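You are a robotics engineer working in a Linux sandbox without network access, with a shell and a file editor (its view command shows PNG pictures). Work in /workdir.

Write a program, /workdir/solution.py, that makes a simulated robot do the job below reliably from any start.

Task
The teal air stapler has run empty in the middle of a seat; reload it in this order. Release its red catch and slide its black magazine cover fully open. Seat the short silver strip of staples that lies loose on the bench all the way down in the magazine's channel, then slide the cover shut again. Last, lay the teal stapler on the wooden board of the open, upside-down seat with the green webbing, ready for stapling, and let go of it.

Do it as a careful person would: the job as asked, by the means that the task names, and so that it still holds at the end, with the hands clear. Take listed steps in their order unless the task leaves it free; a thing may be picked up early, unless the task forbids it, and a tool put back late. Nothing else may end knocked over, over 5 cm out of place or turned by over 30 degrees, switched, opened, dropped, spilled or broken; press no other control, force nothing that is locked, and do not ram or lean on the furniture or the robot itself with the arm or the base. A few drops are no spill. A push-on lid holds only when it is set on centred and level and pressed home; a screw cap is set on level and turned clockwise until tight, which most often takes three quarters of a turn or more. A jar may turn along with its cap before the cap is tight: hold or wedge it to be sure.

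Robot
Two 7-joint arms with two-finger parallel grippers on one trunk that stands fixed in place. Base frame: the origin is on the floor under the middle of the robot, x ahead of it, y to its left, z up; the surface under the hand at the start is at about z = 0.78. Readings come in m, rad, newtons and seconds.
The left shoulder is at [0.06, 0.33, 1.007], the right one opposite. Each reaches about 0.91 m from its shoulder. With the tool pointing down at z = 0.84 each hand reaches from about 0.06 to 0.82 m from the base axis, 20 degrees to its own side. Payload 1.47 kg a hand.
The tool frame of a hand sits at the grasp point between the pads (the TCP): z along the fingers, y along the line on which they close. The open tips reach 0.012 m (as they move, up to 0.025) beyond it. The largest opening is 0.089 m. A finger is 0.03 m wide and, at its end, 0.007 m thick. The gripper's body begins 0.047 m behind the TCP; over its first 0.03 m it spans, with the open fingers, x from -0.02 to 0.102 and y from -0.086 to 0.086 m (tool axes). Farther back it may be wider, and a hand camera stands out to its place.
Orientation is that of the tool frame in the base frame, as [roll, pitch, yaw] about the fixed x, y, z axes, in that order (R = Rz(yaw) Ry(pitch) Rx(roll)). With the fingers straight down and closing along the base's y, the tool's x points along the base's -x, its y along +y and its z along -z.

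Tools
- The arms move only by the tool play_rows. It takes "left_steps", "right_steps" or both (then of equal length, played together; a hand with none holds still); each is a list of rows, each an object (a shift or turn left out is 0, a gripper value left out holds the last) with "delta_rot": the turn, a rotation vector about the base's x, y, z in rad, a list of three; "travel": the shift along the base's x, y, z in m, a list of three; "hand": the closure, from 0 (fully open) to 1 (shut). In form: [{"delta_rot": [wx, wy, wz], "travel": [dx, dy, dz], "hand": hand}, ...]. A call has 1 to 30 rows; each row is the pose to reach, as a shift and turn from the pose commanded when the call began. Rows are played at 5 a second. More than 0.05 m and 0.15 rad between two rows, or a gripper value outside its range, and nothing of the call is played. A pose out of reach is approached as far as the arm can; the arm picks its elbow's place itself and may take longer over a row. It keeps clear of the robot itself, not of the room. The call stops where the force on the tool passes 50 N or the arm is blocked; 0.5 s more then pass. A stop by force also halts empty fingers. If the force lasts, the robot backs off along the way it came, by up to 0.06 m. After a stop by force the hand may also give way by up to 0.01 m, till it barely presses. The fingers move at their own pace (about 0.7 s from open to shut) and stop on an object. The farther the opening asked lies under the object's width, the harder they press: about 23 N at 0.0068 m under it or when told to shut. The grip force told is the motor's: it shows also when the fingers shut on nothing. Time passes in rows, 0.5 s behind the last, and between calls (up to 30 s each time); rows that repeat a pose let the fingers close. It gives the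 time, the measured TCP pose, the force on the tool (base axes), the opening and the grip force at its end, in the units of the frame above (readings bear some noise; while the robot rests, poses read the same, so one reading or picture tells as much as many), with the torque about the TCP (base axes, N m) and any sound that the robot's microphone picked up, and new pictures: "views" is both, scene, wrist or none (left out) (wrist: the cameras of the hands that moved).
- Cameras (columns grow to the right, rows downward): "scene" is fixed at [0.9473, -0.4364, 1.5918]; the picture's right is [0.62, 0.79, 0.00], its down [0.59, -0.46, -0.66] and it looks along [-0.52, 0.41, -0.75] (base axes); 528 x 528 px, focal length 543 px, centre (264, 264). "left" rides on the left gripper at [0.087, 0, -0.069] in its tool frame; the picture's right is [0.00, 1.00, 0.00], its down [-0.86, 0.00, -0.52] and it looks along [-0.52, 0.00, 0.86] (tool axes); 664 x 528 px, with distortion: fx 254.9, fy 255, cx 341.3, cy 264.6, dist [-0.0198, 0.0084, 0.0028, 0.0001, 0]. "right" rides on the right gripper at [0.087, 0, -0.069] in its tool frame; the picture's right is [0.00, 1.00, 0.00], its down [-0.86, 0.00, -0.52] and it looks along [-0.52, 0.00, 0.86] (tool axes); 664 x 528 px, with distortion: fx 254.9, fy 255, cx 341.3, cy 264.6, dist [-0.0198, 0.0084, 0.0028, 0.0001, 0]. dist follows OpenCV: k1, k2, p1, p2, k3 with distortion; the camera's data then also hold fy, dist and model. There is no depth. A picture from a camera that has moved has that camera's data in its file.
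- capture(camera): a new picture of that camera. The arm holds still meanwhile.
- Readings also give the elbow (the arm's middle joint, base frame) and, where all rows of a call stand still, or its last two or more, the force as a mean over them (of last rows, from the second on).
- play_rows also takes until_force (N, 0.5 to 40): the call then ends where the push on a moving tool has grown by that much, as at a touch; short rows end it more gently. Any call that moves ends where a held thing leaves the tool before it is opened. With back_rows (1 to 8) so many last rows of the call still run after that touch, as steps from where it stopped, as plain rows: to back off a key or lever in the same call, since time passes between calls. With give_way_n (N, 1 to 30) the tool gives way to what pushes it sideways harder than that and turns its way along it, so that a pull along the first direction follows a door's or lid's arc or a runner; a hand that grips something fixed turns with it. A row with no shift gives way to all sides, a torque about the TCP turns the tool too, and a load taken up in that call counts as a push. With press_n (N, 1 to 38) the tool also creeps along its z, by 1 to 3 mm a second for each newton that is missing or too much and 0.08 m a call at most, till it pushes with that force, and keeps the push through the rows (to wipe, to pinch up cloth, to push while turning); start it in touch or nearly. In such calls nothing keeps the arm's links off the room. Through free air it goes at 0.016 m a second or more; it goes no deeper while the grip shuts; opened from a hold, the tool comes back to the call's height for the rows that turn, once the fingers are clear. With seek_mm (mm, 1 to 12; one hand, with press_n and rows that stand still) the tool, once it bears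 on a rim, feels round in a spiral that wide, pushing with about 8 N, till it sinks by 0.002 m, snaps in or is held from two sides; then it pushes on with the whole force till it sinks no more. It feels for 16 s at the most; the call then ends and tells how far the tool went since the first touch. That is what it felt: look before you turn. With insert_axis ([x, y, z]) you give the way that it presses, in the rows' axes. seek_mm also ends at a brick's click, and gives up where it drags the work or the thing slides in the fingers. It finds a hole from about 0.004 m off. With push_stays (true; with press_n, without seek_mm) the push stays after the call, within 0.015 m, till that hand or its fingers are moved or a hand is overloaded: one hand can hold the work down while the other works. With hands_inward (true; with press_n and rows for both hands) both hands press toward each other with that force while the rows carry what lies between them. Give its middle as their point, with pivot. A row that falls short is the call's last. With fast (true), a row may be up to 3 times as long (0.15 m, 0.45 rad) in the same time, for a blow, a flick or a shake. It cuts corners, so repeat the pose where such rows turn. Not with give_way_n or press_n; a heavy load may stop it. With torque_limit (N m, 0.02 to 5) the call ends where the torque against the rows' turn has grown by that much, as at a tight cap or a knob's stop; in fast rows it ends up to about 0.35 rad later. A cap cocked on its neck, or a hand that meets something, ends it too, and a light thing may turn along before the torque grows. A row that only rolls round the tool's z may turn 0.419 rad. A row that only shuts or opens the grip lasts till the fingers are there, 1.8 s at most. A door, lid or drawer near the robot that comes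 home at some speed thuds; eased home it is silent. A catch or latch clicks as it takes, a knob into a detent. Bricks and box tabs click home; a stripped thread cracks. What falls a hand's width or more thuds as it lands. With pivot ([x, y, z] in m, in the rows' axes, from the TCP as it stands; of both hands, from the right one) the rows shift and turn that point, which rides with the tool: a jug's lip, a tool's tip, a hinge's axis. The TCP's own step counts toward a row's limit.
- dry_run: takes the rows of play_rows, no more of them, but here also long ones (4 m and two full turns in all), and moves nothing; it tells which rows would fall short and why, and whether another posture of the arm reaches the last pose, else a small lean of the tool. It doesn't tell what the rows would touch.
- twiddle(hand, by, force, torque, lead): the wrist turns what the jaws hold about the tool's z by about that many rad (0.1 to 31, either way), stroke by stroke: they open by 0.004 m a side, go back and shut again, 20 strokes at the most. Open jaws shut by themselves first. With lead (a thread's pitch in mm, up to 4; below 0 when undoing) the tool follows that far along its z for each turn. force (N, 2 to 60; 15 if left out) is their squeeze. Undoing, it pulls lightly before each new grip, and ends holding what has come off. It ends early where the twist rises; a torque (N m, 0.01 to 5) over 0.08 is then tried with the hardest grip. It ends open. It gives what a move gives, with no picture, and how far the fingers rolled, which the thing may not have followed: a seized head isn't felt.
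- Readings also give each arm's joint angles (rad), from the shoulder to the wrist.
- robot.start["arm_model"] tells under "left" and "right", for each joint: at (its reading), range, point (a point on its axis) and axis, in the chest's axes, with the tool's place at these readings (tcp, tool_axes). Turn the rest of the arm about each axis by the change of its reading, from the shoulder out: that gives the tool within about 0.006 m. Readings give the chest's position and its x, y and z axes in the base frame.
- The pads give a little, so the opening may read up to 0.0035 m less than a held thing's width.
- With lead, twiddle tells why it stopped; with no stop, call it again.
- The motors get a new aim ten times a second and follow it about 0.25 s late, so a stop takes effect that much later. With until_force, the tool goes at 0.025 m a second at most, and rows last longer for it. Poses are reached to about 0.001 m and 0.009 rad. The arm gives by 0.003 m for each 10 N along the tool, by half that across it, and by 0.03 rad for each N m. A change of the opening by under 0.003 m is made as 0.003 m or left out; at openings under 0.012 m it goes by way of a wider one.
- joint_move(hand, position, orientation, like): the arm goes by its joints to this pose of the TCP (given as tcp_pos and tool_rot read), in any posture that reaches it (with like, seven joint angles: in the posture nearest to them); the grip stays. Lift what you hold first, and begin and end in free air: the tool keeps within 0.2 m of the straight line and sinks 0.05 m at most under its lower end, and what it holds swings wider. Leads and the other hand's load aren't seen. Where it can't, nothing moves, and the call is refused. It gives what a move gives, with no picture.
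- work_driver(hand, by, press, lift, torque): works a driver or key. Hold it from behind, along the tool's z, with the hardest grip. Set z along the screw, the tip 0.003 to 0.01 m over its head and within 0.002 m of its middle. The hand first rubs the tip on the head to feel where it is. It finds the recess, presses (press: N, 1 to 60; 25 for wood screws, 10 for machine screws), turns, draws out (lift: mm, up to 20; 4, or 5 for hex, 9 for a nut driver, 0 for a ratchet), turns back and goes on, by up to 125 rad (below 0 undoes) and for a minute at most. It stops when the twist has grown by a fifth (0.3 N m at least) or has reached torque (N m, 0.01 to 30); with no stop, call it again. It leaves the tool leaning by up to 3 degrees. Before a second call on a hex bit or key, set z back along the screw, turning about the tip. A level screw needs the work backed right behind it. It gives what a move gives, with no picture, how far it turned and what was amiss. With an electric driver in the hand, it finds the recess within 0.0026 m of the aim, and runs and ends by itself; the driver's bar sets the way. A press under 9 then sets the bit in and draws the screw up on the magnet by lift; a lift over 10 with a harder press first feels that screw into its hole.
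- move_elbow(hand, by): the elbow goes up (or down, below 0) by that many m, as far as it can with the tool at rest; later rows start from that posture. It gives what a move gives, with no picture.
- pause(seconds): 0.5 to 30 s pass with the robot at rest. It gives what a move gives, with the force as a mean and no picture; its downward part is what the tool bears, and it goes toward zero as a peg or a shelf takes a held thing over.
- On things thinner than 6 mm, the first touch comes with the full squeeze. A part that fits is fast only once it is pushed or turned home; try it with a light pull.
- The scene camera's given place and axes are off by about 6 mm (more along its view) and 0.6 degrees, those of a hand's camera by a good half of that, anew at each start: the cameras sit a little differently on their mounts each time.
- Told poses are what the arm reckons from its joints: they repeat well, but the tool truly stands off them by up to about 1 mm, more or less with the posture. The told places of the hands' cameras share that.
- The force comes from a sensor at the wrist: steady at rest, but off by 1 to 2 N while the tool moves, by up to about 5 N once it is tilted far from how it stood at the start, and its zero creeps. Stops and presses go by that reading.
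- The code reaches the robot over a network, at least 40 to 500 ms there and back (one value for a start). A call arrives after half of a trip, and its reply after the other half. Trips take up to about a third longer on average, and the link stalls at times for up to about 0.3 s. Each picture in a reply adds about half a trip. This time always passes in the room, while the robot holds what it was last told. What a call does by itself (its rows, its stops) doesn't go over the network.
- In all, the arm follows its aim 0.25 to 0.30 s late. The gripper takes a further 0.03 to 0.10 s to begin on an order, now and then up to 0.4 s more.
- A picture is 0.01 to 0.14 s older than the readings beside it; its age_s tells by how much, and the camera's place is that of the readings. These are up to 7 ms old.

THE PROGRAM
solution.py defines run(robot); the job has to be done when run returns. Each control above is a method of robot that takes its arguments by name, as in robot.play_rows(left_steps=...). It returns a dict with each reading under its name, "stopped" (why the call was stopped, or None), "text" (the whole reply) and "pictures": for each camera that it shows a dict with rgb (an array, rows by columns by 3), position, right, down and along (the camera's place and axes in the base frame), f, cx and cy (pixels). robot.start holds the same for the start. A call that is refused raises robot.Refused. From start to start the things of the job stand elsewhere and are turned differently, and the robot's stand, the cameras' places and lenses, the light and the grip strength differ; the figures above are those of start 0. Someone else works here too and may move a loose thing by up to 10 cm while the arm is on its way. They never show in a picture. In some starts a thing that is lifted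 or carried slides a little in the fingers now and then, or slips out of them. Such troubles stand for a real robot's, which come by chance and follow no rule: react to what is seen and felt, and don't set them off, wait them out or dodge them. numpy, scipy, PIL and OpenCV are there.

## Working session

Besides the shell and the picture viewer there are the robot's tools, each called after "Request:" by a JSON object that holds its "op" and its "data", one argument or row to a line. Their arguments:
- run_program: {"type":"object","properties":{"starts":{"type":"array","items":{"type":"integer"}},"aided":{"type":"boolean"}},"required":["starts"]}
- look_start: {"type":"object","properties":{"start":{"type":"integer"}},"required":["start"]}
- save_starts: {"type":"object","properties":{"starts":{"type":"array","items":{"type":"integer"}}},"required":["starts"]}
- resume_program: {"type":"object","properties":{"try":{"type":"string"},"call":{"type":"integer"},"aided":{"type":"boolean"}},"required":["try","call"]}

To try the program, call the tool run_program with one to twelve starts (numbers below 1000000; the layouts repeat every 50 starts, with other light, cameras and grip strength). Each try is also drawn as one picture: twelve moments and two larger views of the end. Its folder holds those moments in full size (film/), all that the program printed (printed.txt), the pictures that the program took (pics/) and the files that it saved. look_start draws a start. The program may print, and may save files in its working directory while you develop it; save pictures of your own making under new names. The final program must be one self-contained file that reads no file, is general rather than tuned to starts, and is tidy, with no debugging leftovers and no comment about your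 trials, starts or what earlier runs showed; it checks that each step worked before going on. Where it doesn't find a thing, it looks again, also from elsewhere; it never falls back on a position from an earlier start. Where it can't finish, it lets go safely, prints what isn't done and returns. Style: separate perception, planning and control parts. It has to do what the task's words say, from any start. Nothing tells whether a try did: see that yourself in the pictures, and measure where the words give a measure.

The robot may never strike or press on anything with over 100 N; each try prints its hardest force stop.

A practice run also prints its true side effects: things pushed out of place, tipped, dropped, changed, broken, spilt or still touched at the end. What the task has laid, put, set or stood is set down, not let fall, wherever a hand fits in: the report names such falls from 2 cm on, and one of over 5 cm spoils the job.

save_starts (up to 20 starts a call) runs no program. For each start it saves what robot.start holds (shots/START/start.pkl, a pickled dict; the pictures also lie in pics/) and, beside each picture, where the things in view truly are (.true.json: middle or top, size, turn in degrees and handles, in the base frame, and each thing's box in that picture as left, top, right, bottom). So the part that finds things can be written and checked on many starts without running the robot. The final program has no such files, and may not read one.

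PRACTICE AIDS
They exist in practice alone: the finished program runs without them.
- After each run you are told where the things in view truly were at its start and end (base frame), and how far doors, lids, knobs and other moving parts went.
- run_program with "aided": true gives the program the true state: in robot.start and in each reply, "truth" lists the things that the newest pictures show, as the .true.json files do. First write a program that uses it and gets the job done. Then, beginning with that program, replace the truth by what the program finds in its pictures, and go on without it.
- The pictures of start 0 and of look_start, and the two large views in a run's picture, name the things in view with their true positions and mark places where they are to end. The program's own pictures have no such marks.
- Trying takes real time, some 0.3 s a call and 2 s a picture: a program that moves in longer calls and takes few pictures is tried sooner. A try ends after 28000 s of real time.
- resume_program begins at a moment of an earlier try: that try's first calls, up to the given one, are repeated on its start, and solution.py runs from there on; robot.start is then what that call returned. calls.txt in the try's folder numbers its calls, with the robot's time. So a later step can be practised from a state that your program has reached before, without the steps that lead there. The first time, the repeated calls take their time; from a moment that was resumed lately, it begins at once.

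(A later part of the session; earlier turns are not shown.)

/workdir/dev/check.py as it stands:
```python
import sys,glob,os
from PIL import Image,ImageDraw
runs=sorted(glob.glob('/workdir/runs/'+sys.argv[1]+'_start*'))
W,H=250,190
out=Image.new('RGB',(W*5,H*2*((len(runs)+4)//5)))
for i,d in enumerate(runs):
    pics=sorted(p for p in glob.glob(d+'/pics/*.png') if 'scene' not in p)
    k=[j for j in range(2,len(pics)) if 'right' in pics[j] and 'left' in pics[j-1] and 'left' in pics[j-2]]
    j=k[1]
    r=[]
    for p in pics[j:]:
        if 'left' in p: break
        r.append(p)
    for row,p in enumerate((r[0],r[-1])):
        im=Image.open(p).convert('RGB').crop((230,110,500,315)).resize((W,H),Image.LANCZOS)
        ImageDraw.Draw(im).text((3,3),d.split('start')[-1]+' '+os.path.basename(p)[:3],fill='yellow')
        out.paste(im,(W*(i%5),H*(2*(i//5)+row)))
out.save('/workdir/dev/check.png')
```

Request:
{"op": "run_program", "data": {
  "starts": [40,41,42,43,44,45,46,47,48,49]
}}

```text
start 40: the program ran to its end; ended at 306 s after 157 calls; force stops 0; side effects: none; picture: runs/036_start40/film.png
truly, at the start (base frame, m): magazine cover middle [0.524, -0.414, 0.813], slid to 0.0 (shut 0.0, open 0.095); staple strip middle [0.66, -0.39, 0.783], turned -28.0 degrees; teal stapler magazine top [0.527, -0.361, 0.797], turned -94.0 degrees; air stapler middle [0.472, -0.419, 0.803], turned -94.0 degrees; board of the open seat top [0.574, 0.258, 0.85], turned -121.0 degrees; loose thread middle [0.469, -0.005, 0.781]; teal stapler catch middle [0.494, -0.488, 0.816], slid to -0.0 (shut 0.0, open 0.01); stapler trigger middle [0.491, -0.371, 0.803], turned to -0.0 degrees (shut 0.0, open 17.0); loose thread middle [0.578, -0.05, 0.781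]; seat cover edge middle [0.569, 0.26, 0.841], its own corners [[0.505, 0.578, 0.882], [0.251, 0.163, 0.882], [0.64, -0.038, 0.885], [0.869, 0.338, 0.886]], 36% lying open; open seat middle [0.572, 0.255, 0.817], turned -121.0 degrees
truly, at the end (base frame, m): magazine cover middle [0.754, 0.209, 0.883], slid to 0.0001 (shut 0.0, open 0.095); teal stapler magazine top [0.78, 0.255, 0.867], turned -120.0 degrees; air stapler middle [0.705, 0.227, 0.873], turned -120.0 degrees; board of the open seat top [0.574, 0.258, 0.85], turned -121.0 degrees; seat wadding middle [0.379, 0.371, 0.841], its own corners [[0.455, 0.52, 0.852], [0.281, 0.25, 0.854], [0.281, 0.193, 0.829], [0.493, 0.539, 0.829]], 86% lying open; seat cover edge middle [0.571, 0.263, 0.84], its own corners [[0.505, 0.578, 0.882], [0.249, 0.164, 0.881], [0.642, -0.033, 0.885], [0.869, 0.338, 0.886]], 38% lying open; open seat middle [0.572, 0.255, 0.817], turned -121.0 degrees; stapler trigger middle [0.743, 0.262, 0.873], turned to -0.0 degrees (shut 0.0, open 17.0); teal stapler catch middle [0.686, 0.16, 0.886], slid to 0.01 (shut 0.0, open 0.01); air hose middle [0.426, -0.16, 0.72]
truly, parts that move: magazine cover slides from 0 (shut) to 95 (open) mm: 0 at the start, 0 to 95 on the way, 0.1 at the end; teal stapler catch slides from 0 (shut) to 10 (open) mm: -0 at the start, -0 to 10 on the way, 10 at the end; stapler trigger turns from 0 (shut) to 17 (open) degrees: -0 at the start, -0 to -0 on the way, -0 at the end
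Done: find the things.
Done: put the stapler where both hands reach it.
Done: release the catch.
Done: open the cover.
Done: seat the strip.
Done: shut the cover.
The stapler slipped out of the hand.
Done: lay the stapler on the board.

start 41: the program ran to its end; ended at 276 s after 139 calls; force stops 0; side effects: none; picture: runs/036_start41/film.png
truly, at the start (base frame, m): magazine cover middle [0.553, -0.293, 0.813], slid to 0.0 (shut 0.0, open 0.095); staple strip middle [0.66, -0.29, 0.783], turned -28.0 degrees; teal stapler magazine top [0.547, -0.241, 0.797], turned -83.0 degrees; air stapler middle [0.503, -0.308, 0.803], turned -83.0 degrees; board of the open seat top [0.574, 0.358, 0.85], turned -121.0 degrees; teal stapler catch middle [0.538, -0.371, 0.816], slid to -0.0 (shut 0.0, open 0.01); stapler trigger middle [0.513, -0.257, 0.803], turned to -0.0 degrees (shut 0.0, open 17.0); loose thread middle [0.469, 0.095, 0.781]; loose thread middle [0.578, 0.05, 0.781]; loose thread middle [0.731, -0.413, 0.781]; flat screwdriver middle [0.767, -0.324, 0.791], turned 132.0 degrees; loose thread middle [0.739, 0.05, 0.781]; seat standing on its edge middle [0.652, -0.782, 1.022], turned -57.0 degrees; seat cover edge middle [0.569, 0.36, 0.841], its own corners [[0.505, 0.678, 0.882], [0.251, 0.263, 0.882], [0.64, 0.062, 0.885], [0.869, 0.438, 0.886]], 36% lying open; loose thread middle [0.789, -0.197, 0.781]; open seat middle [0.572, 0.355, 0.817], turned -121.0 degrees
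truly, at the end (base frame, m): magazine cover middle [0.752, 0.314, 0.883], slid to 0.0 (shut 0.0, open 0.095); teal stapler magazine top [0.778, 0.36, 0.867], turned -120.0 degrees; air stapler middle [0.703, 0.331, 0.873], turned -120.0 degrees; board of the open seat top [0.574, 0.358, 0.85], turned -121.0 degrees; seat wadding middle [0.379, 0.471, 0.841], its own corners [[0.455, 0.62, 0.852], [0.281, 0.35, 0.854], [0.281, 0.293, 0.829], [0.492, 0.639, 0.829]], 86% lying open; seat cover edge middle [0.57, 0.361, 0.841], its own corners [[0.505, 0.678, 0.882], [0.248, 0.263, 0.881], [0.641, 0.063, 0.885], [0.869, 0.438, 0.886]], 35% lying open; open seat middle [0.572, 0.355, 0.817], turned -121.0 degrees; teal stapler catch middle [0.685, 0.264, 0.886], slid to 0.01 (shut 0.0, open 0.01); stapler trigger middle [0.741, 0.366, 0.873], turned to -0.0 degrees (shut 0.0, open 17.0); seat standing on its edge middle [0.652, -0.782, 1.022], turned -57.0 degrees
truly, parts that move: magazine cover slides from 0 (shut) to 95 (open) mm: 0 at the start, 0 to 95 on the way, 0 at the end; teal stapler catch slides from 0 (shut) to 10 (open) mm: -0 at the start, -0 to 10 on the way, 10 at the end; stapler trigger turns from 0 (shut) to 17 (open) degrees: -0 at the start, -0 to -0 on the way, -0 at the end
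Done: find the things.
Done: put the stapler where both hands reach it.
Done: release the catch.
Done: open the cover.
Done: seat the strip.
Done: shut the cover.
Done: lay the stapler on the board.

start 42: the program ran to its end; ended at 344 s after 188 calls; force stops 0; side effects: none; picture: runs/036_start42/film.png
truly, at the start (base frame, m): magazine cover middle [0.577, -0.33, 0.813], slid to 0.0 (shut 0.0, open 0.095); staple strip middle [0.71, -0.34, 0.783], turned -28.0 degrees; teal stapler magazine top [0.597, -0.281, 0.797], turned -113.0 degrees; air stapler middle [0.526, -0.319, 0.803], turned -113.0 degrees; board of the open seat top [0.624, 0.308, 0.85], turned -121.0 degrees; teal stapler catch middle [0.525, -0.391, 0.816], slid to -0.0 (shut 0.0, open 0.01); loose thread middle [0.519, 0.045, 0.781]; stapler trigger middle [0.56, -0.279, 0.803], turned to -0.0 degrees (shut 0.0, open 17.0); loose thread middle [0.628, 0.0, 0.781]; seat cover edge middle [0.619, 0.31, 0.841], its own corners [[0.555, 0.628, 0.882], [0.301, 0.213, 0.882], [0.69, 0.012, 0.885], [0.919, 0.388, 0.886]], 36% lying open; loose thread middle [0.781, -0.463, 0.781]
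truly, at the end (base frame, m): magazine cover middle [0.803, 0.263, 0.883], slid to 0.0 (shut 0.0, open 0.095); teal stapler magazine top [0.829, 0.309, 0.867], turned -119.0 degrees; air stapler middle [0.754, 0.28, 0.873], turned -119.0 degrees; board of the open seat top [0.624, 0.308, 0.85], turned -121.0 degrees; seat wadding middle [0.429, 0.421, 0.841], its own corners [[0.505, 0.57, 0.852], [0.331, 0.3, 0.854], [0.331, 0.243, 0.829], [0.543, 0.589, 0.829]], 86% lying open; seat cover edge middle [0.62, 0.312, 0.84], its own corners [[0.555, 0.628, 0.882], [0.299, 0.213, 0.881], [0.692, 0.017, 0.885], [0.919, 0.388, 0.886]], 37% lying open; open seat middle [0.622, 0.305, 0.817], turned -121.0 degrees; teal stapler catch middle [0.736, 0.213, 0.886], slid to 0.01 (shut 0.0, open 0.01); stapler trigger middle [0.792, 0.315, 0.873], turned to -0.0 degrees (shut 0.0, open 17.0)
truly, parts that move: magazine cover slides from 0 (shut) to 95 (open) mm: 0 at the start, 0 to 95 on the way, 0 at the end; teal stapler catch slides from 0 (shut) to 10 (open) mm: -0 at the start, -0 to 10 on the way, 10 at the end; stapler trigger turns from 0 (shut) to 17 (open) degrees: -0 at the start, -0 to -0 on the way, -0 at the end
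Done: find the things.
The stapler slipped out of the hand.
The stapler slipped out of the hand.
Done: put the stapler where both hands reach it.
Done: release the catch.
Done: open the cover.
Done: seat the strip.
Done: shut the cover.
The stapler slipped out of the hand.
Done: lay the stapler on the board.

start 43: the program ran to its end; ended at 311 s after 140 calls; force stops 0; side effects: none; picture: runs/036_start43/film.png
truly, at the start (base frame, m): magazine cover middle [0.625, -0.343, 0.813], slid to 0.0 (shut 0.0, open 0.095); staple strip middle [0.71, -0.39, 0.783], turned -28.0 degrees; teal stapler magazine top [0.616, -0.291, 0.797], turned -81.0 degrees; air stapler middle [0.576, -0.361, 0.803], turned -81.0 degrees; board of the open seat top [0.624, 0.258, 0.85], turned -121.0 degrees; loose thread middle [0.519, -0.005, 0.781]; teal stapler catch middle [0.614, -0.422, 0.816], slid to -0.0 (shut 0.0, open 0.01); loose thread middle [0.628, -0.05, 0.781]; stapler trigger middle [0.583, -0.309, 0.803], turned to -0.0 degrees (shut 0.0, open 17.0); seat cover edge middle [0.619, 0.26, 0.841], its own corners [[0.555, 0.578, 0.882], [0.301, 0.163, 0.882], [0.69, -0.038, 0.885], [0.919, 0.338, 0.886]], 36% lying open; open seat middle [0.622, 0.255, 0.817], turned -121.0 degrees; seat wadding middle [0.429, 0.371, 0.841], its own corners [[0.505, 0.52, 0.852], [0.331, 0.25, 0.854], [0.331, 0.193, 0.829], [0.542, 0.539, 0.829]], 86% lying open; air hose middle [0.435, -0.449, 0.59]
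truly, at the end (base frame, m): magazine cover middle [0.8, 0.21, 0.883], slid to 0.0 (shut 0.0, open 0.095); teal stapler magazine top [0.826, 0.255, 0.867], turned -120.0 degrees; air stapler middle [0.751, 0.227, 0.873], turned -120.0 degrees; board of the open seat top [0.624, 0.258, 0.85], turned -121.0 degrees; seat wadding middle [0.429, 0.371, 0.841], its own corners [[0.505, 0.52, 0.852], [0.331, 0.25, 0.854], [0.331, 0.193, 0.829], [0.542, 0.539, 0.829]], 86% lying open; seat cover edge middle [0.62, 0.261, 0.841], its own corners [[0.555, 0.578, 0.882], [0.298, 0.163, 0.881], [0.691, -0.037, 0.885], [0.919, 0.338, 0.886]], 35% lying open; open seat middle [0.622, 0.255, 0.817], turned -121.0 degrees; air hose middle [0.474, -0.158, 0.717]; teal stapler catch middle [0.732, 0.161, 0.886], slid to 0.01 (shut 0.0, open 0.01); stapler trigger middle [0.789, 0.262, 0.873], turned to -0.0 degrees (shut 0.0, open 17.0)
truly, parts that move: magazine cover slides from 0 (shut) to 95 (open) mm: 0 at the start, 0 to 95 on the way, 0 at the end; teal stapler catch slides from 0 (shut) to 10 (open) mm: -0 at the start, -0 to 10 on the way, 10 at the end; stapler trigger turns from 0 (shut) to 17 (open) degrees: -0 at the start, -0 to -0 on the way, -0 at the end
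Done: find the things.
Done: put the stapler where both hands reach it.
Done: release the catch.
Done: open the cover.
Done: seat the strip.
Done: shut the cover.
Done: lay the stapler on the board.

start 44: the program ran to its end; ended at 279 s after 145 calls; force stops 0; side effects: none; picture: runs/036_start44/film.png
truly, at the start (base frame, m): magazine cover middle [0.563, -0.238, 0.813], slid to 0.0 (shut 0.0, open 0.095); staple strip middle [0.66, -0.29, 0.783], turned -28.0 degrees; teal stapler magazine top [0.578, -0.188, 0.797], turned -107.0 degrees; air stapler middle [0.511, -0.232, 0.803], turned -107.0 degrees; board of the open seat top [0.574, 0.358, 0.85], turned -121.0 degrees; teal stapler catch middle [0.517, -0.304, 0.816], slid to -0.0 (shut 0.0, open 0.01); stapler trigger middle [0.541, -0.189, 0.803], turned to -0.0 degrees (shut 0.0, open 17.0); loose thread middle [0.47, 0.095, 0.781]; loose thread middle [0.578, 0.05, 0.781]; loose thread middle [0.731, -0.413, 0.781]; seat cover edge middle [0.569, 0.36, 0.841], its own corners [[0.505, 0.678, 0.882], [0.251, 0.263, 0.882], [0.64, 0.062, 0.885], [0.869, 0.438, 0.886]], 36% lying open; flat screwdriver middle [0.767, -0.324, 0.791], turned 132.0 degrees
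truly, at the end (base frame, m): magazine cover middle [0.754, 0.312, 0.883], slid to 0.0 (shut 0.0, open 0.095); teal stapler magazine top [0.781, 0.357, 0.867], turned -120.0 degrees; air stapler middle [0.705, 0.33, 0.873], turned -120.0 degrees; board of the open seat top [0.574, 0.358, 0.85], turned -121.0 degrees; seat wadding middle [0.379, 0.471, 0.841], its own corners [[0.455, 0.62, 0.852], [0.281, 0.35, 0.854], [0.281, 0.293, 0.829], [0.493, 0.639, 0.829]], 86% lying open; seat cover edge middle [0.571, 0.362, 0.84], its own corners [[0.505, 0.678, 0.882], [0.249, 0.264, 0.881], [0.642, 0.066, 0.885], [0.869, 0.438, 0.886]], 37% lying open; open seat middle [0.572, 0.355, 0.817], turned -121.0 degrees; teal stapler catch middle [0.686, 0.263, 0.886], slid to 0.01 (shut 0.0, open 0.01); stapler trigger middle [0.744, 0.365, 0.873], turned to -0.0 degrees (shut 0.0, open 17.0); seat standing on its edge middle [0.651, -0.782, 1.022], turned -57.0 degrees
truly, parts that move: magazine cover slides from 0 (shut) to 95 (open) mm: 0 at the start, 0 to 95 on the way, 0 at the end; teal stapler catch slides from 0 (shut) to 10 (open) mm: -0 at the start, -0 to 10 on the way, 10 at the end; stapler trigger turns from 0 (shut) to 17 (open) degrees: -0 at the start, -0 to -0 on the way, -0 at the end
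Done: find the things.
Done: put the stapler where both hands reach it.
Done: release the catch.
Done: open the cover.
Done: seat the strip.
Done: shut the cover.
Done: lay the stapler on the board.

start 45: the program ran to its end; ended at 287 s after 140 calls; force stops 0; side effects: none; picture: runs/036_start45/film.png
truly, at the start (base frame, m): magazine cover middle [0.493, -0.203, 0.813], slid to 0.0 (shut 0.0, open 0.095); staple strip middle [0.61, -0.34, 0.783], turned -28.0 degrees; teal stapler magazine top [0.517, -0.156, 0.797], turned -117.0 degrees; air stapler middle [0.444, -0.188, 0.803], turned -117.0 degrees; board of the open seat top [0.524, 0.308, 0.85], turned -121.0 degrees; teal stapler catch middle [0.437, -0.26, 0.816], slid to -0.0 (shut 0.0, open 0.01); loose thread middle [0.419, 0.045, 0.781]; loose thread middle [0.681, -0.463, 0.781]; loose thread middle [0.528, 0.0, 0.781]; seat cover edge middle [0.519, 0.31, 0.841], its own corners [[0.455, 0.628, 0.882], [0.201, 0.213, 0.882], [0.59, 0.012, 0.885], [0.819, 0.388, 0.886]], 36% lying open; stapler trigger middle [0.48, -0.151, 0.803], turned to -0.0 degrees (shut 0.0, open 17.0); open seat middle [0.522, 0.305, 0.817], turned -121.0 degrees; seat standing on its edge middle [0.601, -0.832, 1.022], turned -57.0 degrees; flat screwdriver middle [0.717, -0.374, 0.791], turned 132.0 degrees; seat wadding middle [0.329, 0.421, 0.841], its own corners [[0.405, 0.57, 0.852], [0.231, 0.3, 0.854], [0.231, 0.243, 0.829], [0.443, 0.589, 0.829]], 86% lying open
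truly, at the end (base frame, m): magazine cover middle [0.703, 0.264, 0.883], slid to 0.0 (shut 0.0, open 0.095); teal stapler magazine top [0.728, 0.31, 0.867], turned -119.0 degrees; air stapler middle [0.654, 0.281, 0.873], turned -119.0 degrees; board of the open seat top [0.524, 0.308, 0.85], turned -121.0 degrees; seat wadding middle [0.329, 0.421, 0.841], its own corners [[0.405, 0.57, 0.852], [0.231, 0.3, 0.854], [0.231, 0.243, 0.829], [0.443, 0.589, 0.829]], 86% lying open; seat cover edge middle [0.52, 0.311, 0.84], its own corners [[0.455, 0.628, 0.882], [0.199, 0.214, 0.881], [0.591, 0.015, 0.885], [0.819, 0.388, 0.886]], 36% lying open; open seat middle [0.522, 0.305, 0.817], turned -121.0 degrees; teal stapler catch middle [0.636, 0.214, 0.886], slid to 0.01 (shut 0.0, open 0.01); stapler trigger middle [0.691, 0.317, 0.873], turned to -0.0 degrees (shut 0.0, open 17.0); flat screwdriver middle [0.717, -0.374, 0.791], turned 132.0 degrees; seat standing on its edge middle [0.601, -0.832, 1.022], turned -57.0 degrees
truly, parts that move: magazine cover slides from 0 (shut) to 95 (open) mm: 0 at the start, 0 to 95 on the way, 0 at the end; teal stapler catch slides from 0 (shut) to 10 (open) mm: -0 at the start, -0 to 10 on the way, 10 at the end; stapler trigger turns from 0 (shut) to 17 (open) degrees: -0 at the start, -0 to -0 on the way, -0 at the end
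Done: find the things.
Done: put the stapler where both hands reach it.
Done: release the catch.
Done: open the cover.
Done: seat the strip.
Done: shut the cover.
Done: lay the stapler on the board.

start 46: the program ran to its end; ended at 311 s after 142 calls; force stops 0; side effects: none; picture: runs/036_start46/film.png
truly, at the start (base frame, m): magazine cover middle [0.492, -0.253, 0.813], slid to 0.0 (shut 0.0, open 0.095); staple strip middle [0.61, -0.34, 0.783], turned -28.0 degrees; teal stapler magazine top [0.519, -0.207, 0.797], turned -120.0 degrees; air stapler middle [0.443, -0.235, 0.803], turned -120.0 degrees; board of the open seat top [0.524, 0.308, 0.85], turned -121.0 degrees; teal stapler catch middle [0.433, -0.307, 0.816], slid to -0.0 (shut 0.0, open 0.01); loose thread middle [0.528, 0.0, 0.781]; loose thread middle [0.419, 0.045, 0.781]; stapler trigger middle [0.482, -0.2, 0.803], turned to -0.0 degrees (shut 0.0, open 17.0); loose thread middle [0.681, -0.463, 0.781]; loose thread middle [0.689, 0.0, 0.781]; flat screwdriver middle [0.717, -0.374, 0.791], turned 132.0 degrees; seat cover edge middle [0.519, 0.31, 0.841], its own corners [[0.455, 0.628, 0.882], [0.201, 0.213, 0.882], [0.59, 0.012, 0.885], [0.819, 0.388, 0.886]], 36% lying open; open seat middle [0.522, 0.305, 0.817], turned -121.0 degrees; loose thread middle [0.749, 0.095, 0.781]; loose thread middle [0.739, -0.247, 0.781]
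truly, at the end (base frame, m): magazine cover middle [0.705, 0.262, 0.883], slid to 0.0 (shut 0.0, open 0.095); teal stapler magazine top [0.732, 0.307, 0.867], turned -121.0 degrees; air stapler middle [0.657, 0.28, 0.873], turned -121.0 degrees; board of the open seat top [0.524, 0.308, 0.85], turned -121.0 degrees; seat wadding middle [0.329, 0.421, 0.841], its own corners [[0.405, 0.57, 0.852], [0.231, 0.3, 0.854], [0.231, 0.243, 0.829], [0.442, 0.589, 0.829]], 86% lying open; seat cover edge middle [0.519, 0.31, 0.84], its own corners [[0.455, 0.628, 0.882], [0.204, 0.213, 0.882], [0.584, 0.016, 0.884], [0.819, 0.388, 0.886]], 39% lying open; open seat middle [0.522, 0.305, 0.817], turned -121.0 degrees; teal stapler catch middle [0.637, 0.214, 0.886], slid to 0.01 (shut 0.0, open 0.01); stapler trigger middle [0.695, 0.315, 0.873], turned to -0.0 degrees (shut 0.0, open 17.0); flat screwdriver middle [0.717, -0.374, 0.791], turned 132.0 degrees; seat standing on its edge middle [0.602, -0.832, 1.022], turned -57.0 degrees
truly, parts that move: magazine cover slides from 0 (shut) to 95 (open) mm: 0 at the start, 0 to 95 on the way, 0 at the end; teal stapler catch slides from 0 (shut) to 10 (open) mm: -0 at the start, -0 to 10 on the way, 10 at the end; stapler trigger turns from 0 (shut) to 17 (open) degrees: -0 at the start, -0 to -0 on the way, -0 at the end
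Done: find the things.
Done: put the stapler where both hands reach it.
Done: release the catch.
Done: open the cover.
Done: seat the strip.
Done: shut the cover.
Done: lay the stapler on the board.

start 47: the program ran to its end; ended at 306 s after 140 calls; force stops 0; side effects: none; picture: runs/036_start47/film.png
truly, at the start (base frame, m): magazine cover middle [0.629, -0.236, 0.813], slid to 0.0 (shut 0.0, open 0.095); staple strip middle [0.71, -0.34, 0.783], turned -28.0 degrees; teal stapler magazine top [0.62, -0.184, 0.797], turned -81.0 degrees; air stapler middle [0.58, -0.254, 0.803], turned -81.0 degrees; board of the open seat top [0.624, 0.308, 0.85], turned -121.0 degrees; loose thread middle [0.519, 0.045, 0.781]; loose thread middle [0.628, 0.0, 0.781]; teal stapler catch middle [0.618, -0.315, 0.816], slid to -0.0 (shut 0.0, open 0.01); stapler trigger middle [0.587, -0.202, 0.803], turned to -0.0 degrees (shut 0.0, open 17.0); seat cover edge middle [0.619, 0.31, 0.841], its own corners [[0.555, 0.628, 0.882], [0.301, 0.213, 0.882], [0.69, 0.012, 0.885], [0.919, 0.388, 0.886]], 36% lying open; open seat middle [0.622, 0.305, 0.817], turned -121.0 degrees; seat wadding middle [0.429, 0.421, 0.841], its own corners [[0.505, 0.57, 0.852], [0.331, 0.3, 0.854], [0.331, 0.243, 0.829], [0.542, 0.589, 0.829]], 86% lying open; loose thread middle [0.781, -0.463, 0.781]
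truly, at the end (base frame, m): magazine cover middle [0.801, 0.267, 0.883], slid to 0.0 (shut 0.0, open 0.095); teal stapler magazine top [0.827, 0.312, 0.867], turned -120.0 degrees; air stapler middle [0.752, 0.284, 0.873], turned -120.0 degrees; board of the open seat top [0.624, 0.308, 0.85], turned -121.0 degrees; seat wadding middle [0.429, 0.421, 0.841], its own corners [[0.505, 0.57, 0.852], [0.331, 0.3, 0.854], [0.331, 0.243, 0.829], [0.542, 0.589, 0.829]], 86% lying open; seat cover edge middle [0.62, 0.311, 0.841], its own corners [[0.555, 0.628, 0.882], [0.298, 0.213, 0.881], [0.691, 0.013, 0.885], [0.919, 0.388, 0.886]], 35% lying open; open seat middle [0.622, 0.305, 0.817], turned -121.0 degrees; teal stapler catch middle [0.734, 0.217, 0.886], slid to 0.01 (shut 0.0, open 0.01); stapler trigger middle [0.79, 0.319, 0.873], turned to -0.0 degrees (shut 0.0, open 17.0)
truly, parts that move: magazine cover slides from 0 (shut) to 95 (open) mm: 0 at the start, 0 to 95 on the way, 0 at the end; teal stapler catch slides from 0 (shut) to 10 (open) mm: -0 at the start, -0 to 10 on the way, 10 at the end; stapler trigger turns from 0 (shut) to 17 (open) degrees: -0 at the start, -0 to -0 on the way, -0 at the end
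Done: find the things.
Done: put the stapler where both hands reach it.
Done: release the catch.
Done: open the cover.
Done: seat the strip.
Done: shut the cover.
Done: lay the stapler on the board.

start 48: the program ran to its end; ended at 307 s after 172 calls; force stops 0; side effects: none; picture: runs/036_start48/film.png
truly, at the start (base frame, m): magazine cover middle [0.533, -0.332, 0.813], slid to 0.0 (shut 0.0, open 0.095); staple strip middle [0.66, -0.29, 0.783], turned -28.0 degrees; teal stapler magazine top [0.554, -0.283, 0.797], turned -113.0 degrees; air stapler middle [0.483, -0.32, 0.803], turned -113.0 degrees; board of the open seat top [0.574, 0.358, 0.85], turned -121.0 degrees; teal stapler catch middle [0.482, -0.393, 0.816], slid to -0.0 (shut 0.0, open 0.01); loose thread middle [0.47, 0.095, 0.781]; loose thread middle [0.578, 0.05, 0.781]; stapler trigger middle [0.516, -0.281, 0.803], turned to -0.0 degrees (shut 0.0, open 17.0); seat standing on its edge middle [0.651, -0.782, 1.022], turned -57.0 degrees; loose thread middle [0.731, -0.413, 0.781]; seat cover edge middle [0.569, 0.36, 0.841], its own corners [[0.505, 0.678, 0.882], [0.251, 0.263, 0.882], [0.64, 0.062, 0.885], [0.869, 0.438, 0.886]], 36% lying open
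truly, at the end (base frame, m): magazine cover middle [0.752, 0.314, 0.883], slid to 0.0 (shut 0.0, open 0.095); teal stapler magazine top [0.779, 0.359, 0.867], turned -120.0 degrees; air stapler middle [0.704, 0.331, 0.873], turned -120.0 degrees; board of the open seat top [0.574, 0.358, 0.85], turned -121.0 degrees; seat wadding middle [0.379, 0.471, 0.841], its own corners [[0.455, 0.62, 0.852], [0.281, 0.35, 0.854], [0.281, 0.293, 0.829], [0.493, 0.639, 0.829]], 86% lying open; seat cover edge middle [0.571, 0.362, 0.84], its own corners [[0.505, 0.678, 0.882], [0.249, 0.264, 0.881], [0.642, 0.067, 0.885], [0.869, 0.438, 0.886]], 37% lying open; open seat middle [0.572, 0.355, 0.817], turned -121.0 degrees; teal stapler catch middle [0.685, 0.264, 0.886], slid to 0.01 (shut 0.0, open 0.01); stapler trigger middle [0.742, 0.366, 0.873], turned to -0.0 degrees (shut 0.0, open 17.0); loose thread middle [0.731, -0.413, 0.781]; seat standing on its edge middle [0.651, -0.782, 1.022], turned -57.0 degrees
truly, parts that move: magazine cover slides from 0 (shut) to 95 (open) mm: 0 at the start, 0 to 95 on the way, 0 at the end; teal stapler catch slides from 0 (shut) to 10 (open) mm: -0 at the start, -0 to 10 on the way, 10 at the end; stapler trigger turns from 0 (shut) to 17 (open) degrees: -0 at the start, -0 to -0 on the way, -0 at the end
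Done: find the things.
The stapler slipped out of the hand.
The stapler slipped out of the hand.
Done: put the stapler where both hands reach it.
Done: release the catch.
Done: open the cover.
Done: seat the strip.
Done: shut the cover.
Done: lay the stapler on the board.

start 49: the program ran to its end; ended at 310 s after 144 calls; force stops 0; side effects: none; picture: runs/036_start49/film.png
truly, at the start (base frame, m): magazine cover middle [0.519, -0.188, 0.813], slid to 0.0 (shut 0.0, open 0.095); staple strip middle [0.66, -0.34, 0.783], turned -28.0 degrees; teal stapler magazine top [0.522, -0.135, 0.797], turned -93.0 degrees; air stapler middle [0.468, -0.195, 0.803], turned -93.0 degrees; board of the open seat top [0.574, 0.308, 0.85], turned -121.0 degrees; loose thread middle [0.469, 0.045, 0.781]; teal stapler catch middle [0.491, -0.263, 0.816], slid to -0.0 (shut 0.0, open 0.01); stapler trigger middle [0.486, -0.146, 0.803], turned to -0.0 degrees (shut 0.0, open 17.0); loose thread middle [0.578, 0.0, 0.781]; seat cover edge middle [0.569, 0.31, 0.841], its own corners [[0.505, 0.628, 0.882], [0.251, 0.213, 0.882], [0.64, 0.012, 0.885], [0.869, 0.388, 0.886]], 36% lying open; open seat middle [0.572, 0.305, 0.817], turned -121.0 degrees; seat wadding middle [0.379, 0.421, 0.841], its own corners [[0.455, 0.57, 0.852], [0.281, 0.3, 0.854], [0.281, 0.243, 0.829], [0.493, 0.589, 0.829]], 86% lying open
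truly, at the end (base frame, m): magazine cover middle [0.754, 0.26, 0.883], slid to 0.0 (shut 0.0, open 0.095); teal stapler magazine top [0.78, 0.306, 0.867], turned -120.0 degrees; air stapler middle [0.705, 0.278, 0.873], turned -120.0 degrees; board of the open seat top [0.574, 0.308, 0.85], turned -121.0 degrees; seat wadding middle [0.379, 0.421, 0.841], its own corners [[0.455, 0.57, 0.852], [0.281, 0.3, 0.854], [0.281, 0.243, 0.829], [0.493, 0.589, 0.829]], 86% lying open; seat cover edge middle [0.57, 0.311, 0.841], its own corners [[0.505, 0.628, 0.882], [0.251, 0.213, 0.882], [0.64, 0.013, 0.885], [0.869, 0.388, 0.886]], 35% lying open; open seat middle [0.572, 0.305, 0.817], turned -121.0 degrees; teal stapler catch middle [0.686, 0.211, 0.886], slid to 0.01 (shut 0.0, open 0.01); stapler trigger middle [0.744, 0.313, 0.873], turned to -0.0 degrees (shut 0.0, open 17.0)
truly, parts that move: magazine cover slides from 0 (shut) to 95 (open) mm: 0 at the start, 0 to 95 on the way, 0 at the end; teal stapler catch slides from 0 (shut) to 10 (open) mm: -0 at the start, -0 to 10 on the way, 10 at the end; stapler trigger turns from 0 (shut) to 17 (open) degrees: -0 at the start, -0 to -0 on the way, -0 at the end
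Done: find the things.
Done: put the stapler where both hands reach it.
Done: release the catch.
Done: open the cover.
Done: seat the strip.
Done: shut the cover.
Done: lay the stapler on the board.
```

```bash
cd /workdir && cmp solution.py dev/final_v2.py && echo same && python3 dev/check.py 036 && ls -la dev/check.png && wc -l solution.py
```

```text
same
-rw-r--r-- 1 agent agent 1296600 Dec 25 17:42 dev/check.png
1462 solution.py
```

View /workdir/dev/check.png

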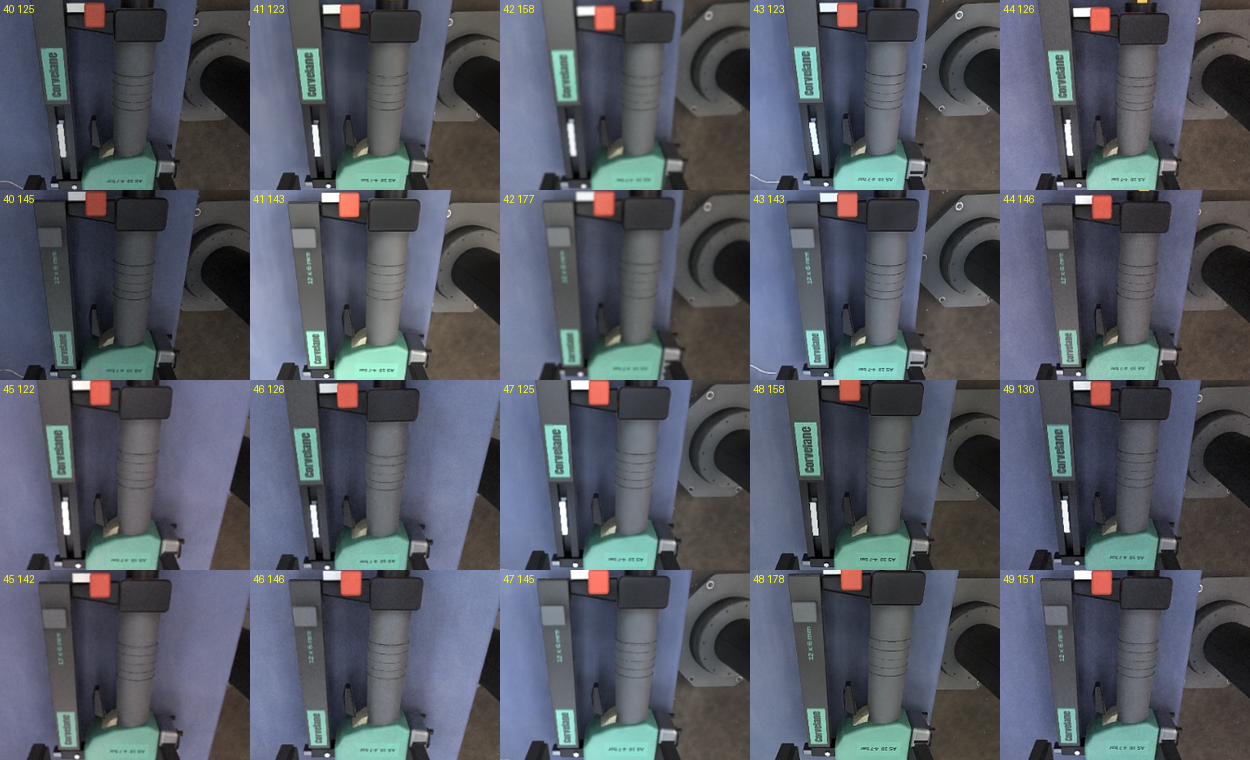

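```bash
cd /workdir && cat dev/check.py && ls && grep -n -i -E "truth|dbg|debug|open\(|pickle|imwrite" solution.py | head
```

```text
import sys,glob,os
from PIL import Image,ImageDraw
runs=sorted(glob.glob('/workdir/runs/'+sys.argv[1]+'_start*'))
W,H=250,190
out=Image.new('RGB',(W*5,H*2*((len(runs)+4)//5)))
for i,d in enumerate(runs):
    pics=sorted(p for p in glob.glob(d+'/pics/*.png') if 'scene' not in p)
    k=[j for j in range(2,len(pics)) if 'right' in pics[j] and 'left' in pics[j-1] and 'left' in pics[j-2]]
    j=k[1]
    r=[]
    for p in pics[j:]:
        if 'left' in p: break
        r.append(p)
    for row,p in enumerate((r[0],r[-1])):
        im=Image.open(p).convert('RGB').crop((230,110,500,315)).resize((W,H),Image.LANCZOS)
        ImageDraw.Draw(im).text((3,3),d.split('start')[-1]+' '+os.path.basename(p)[:3],fill='yellow')
        out.paste(im,(W*(i%5),H*(2*(i//5)+row)))
out.save('/workdir/dev/check.png')
build.sh
dev
pics
runs
shots
solution.py
src
start0
```

```bash
cd /workdir && for d in runs/035_start* runs/036_start*; do echo "== $d: $(grep -c -i 'done:' $d/printed.txt) done"; grep -v -i '^done:' $d/printed.txt; done; ls runs/036_start42
```

```text
== runs/035_start30: 7 done
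== runs/035_start31: 7 done
== runs/035_start32: 7 done
The stapler slipped out of the hand.
== runs/035_start33: 7 done
The stapler slipped out of the hand.
== runs/035_start34: 7 done
== runs/035_start35: 7 done
== runs/035_start36: 7 done
== runs/035_start37: 7 done
== runs/035_start38: 7 done
== runs/035_start39: 7 done
== runs/036_start40: 7 done
The stapler slipped out of the hand.
== runs/036_start41: 7 done
== runs/036_start42: 7 done
The stapler slipped out of the hand.
The stapler slipped out of the hand.
The stapler slipped out of the hand.
== runs/036_start43: 7 done
== runs/036_start44: 7 done
== runs/036_start45: 7 done
== runs/036_start46: 7 done
== runs/036_start47: 7 done
== runs/036_start48: 7 done
The stapler slipped out of the hand.
The stapler slipped out of the hand.
== runs/036_start49: 7 done
calls.txt
film
film.png
pics
printed.txt
solution.py
```

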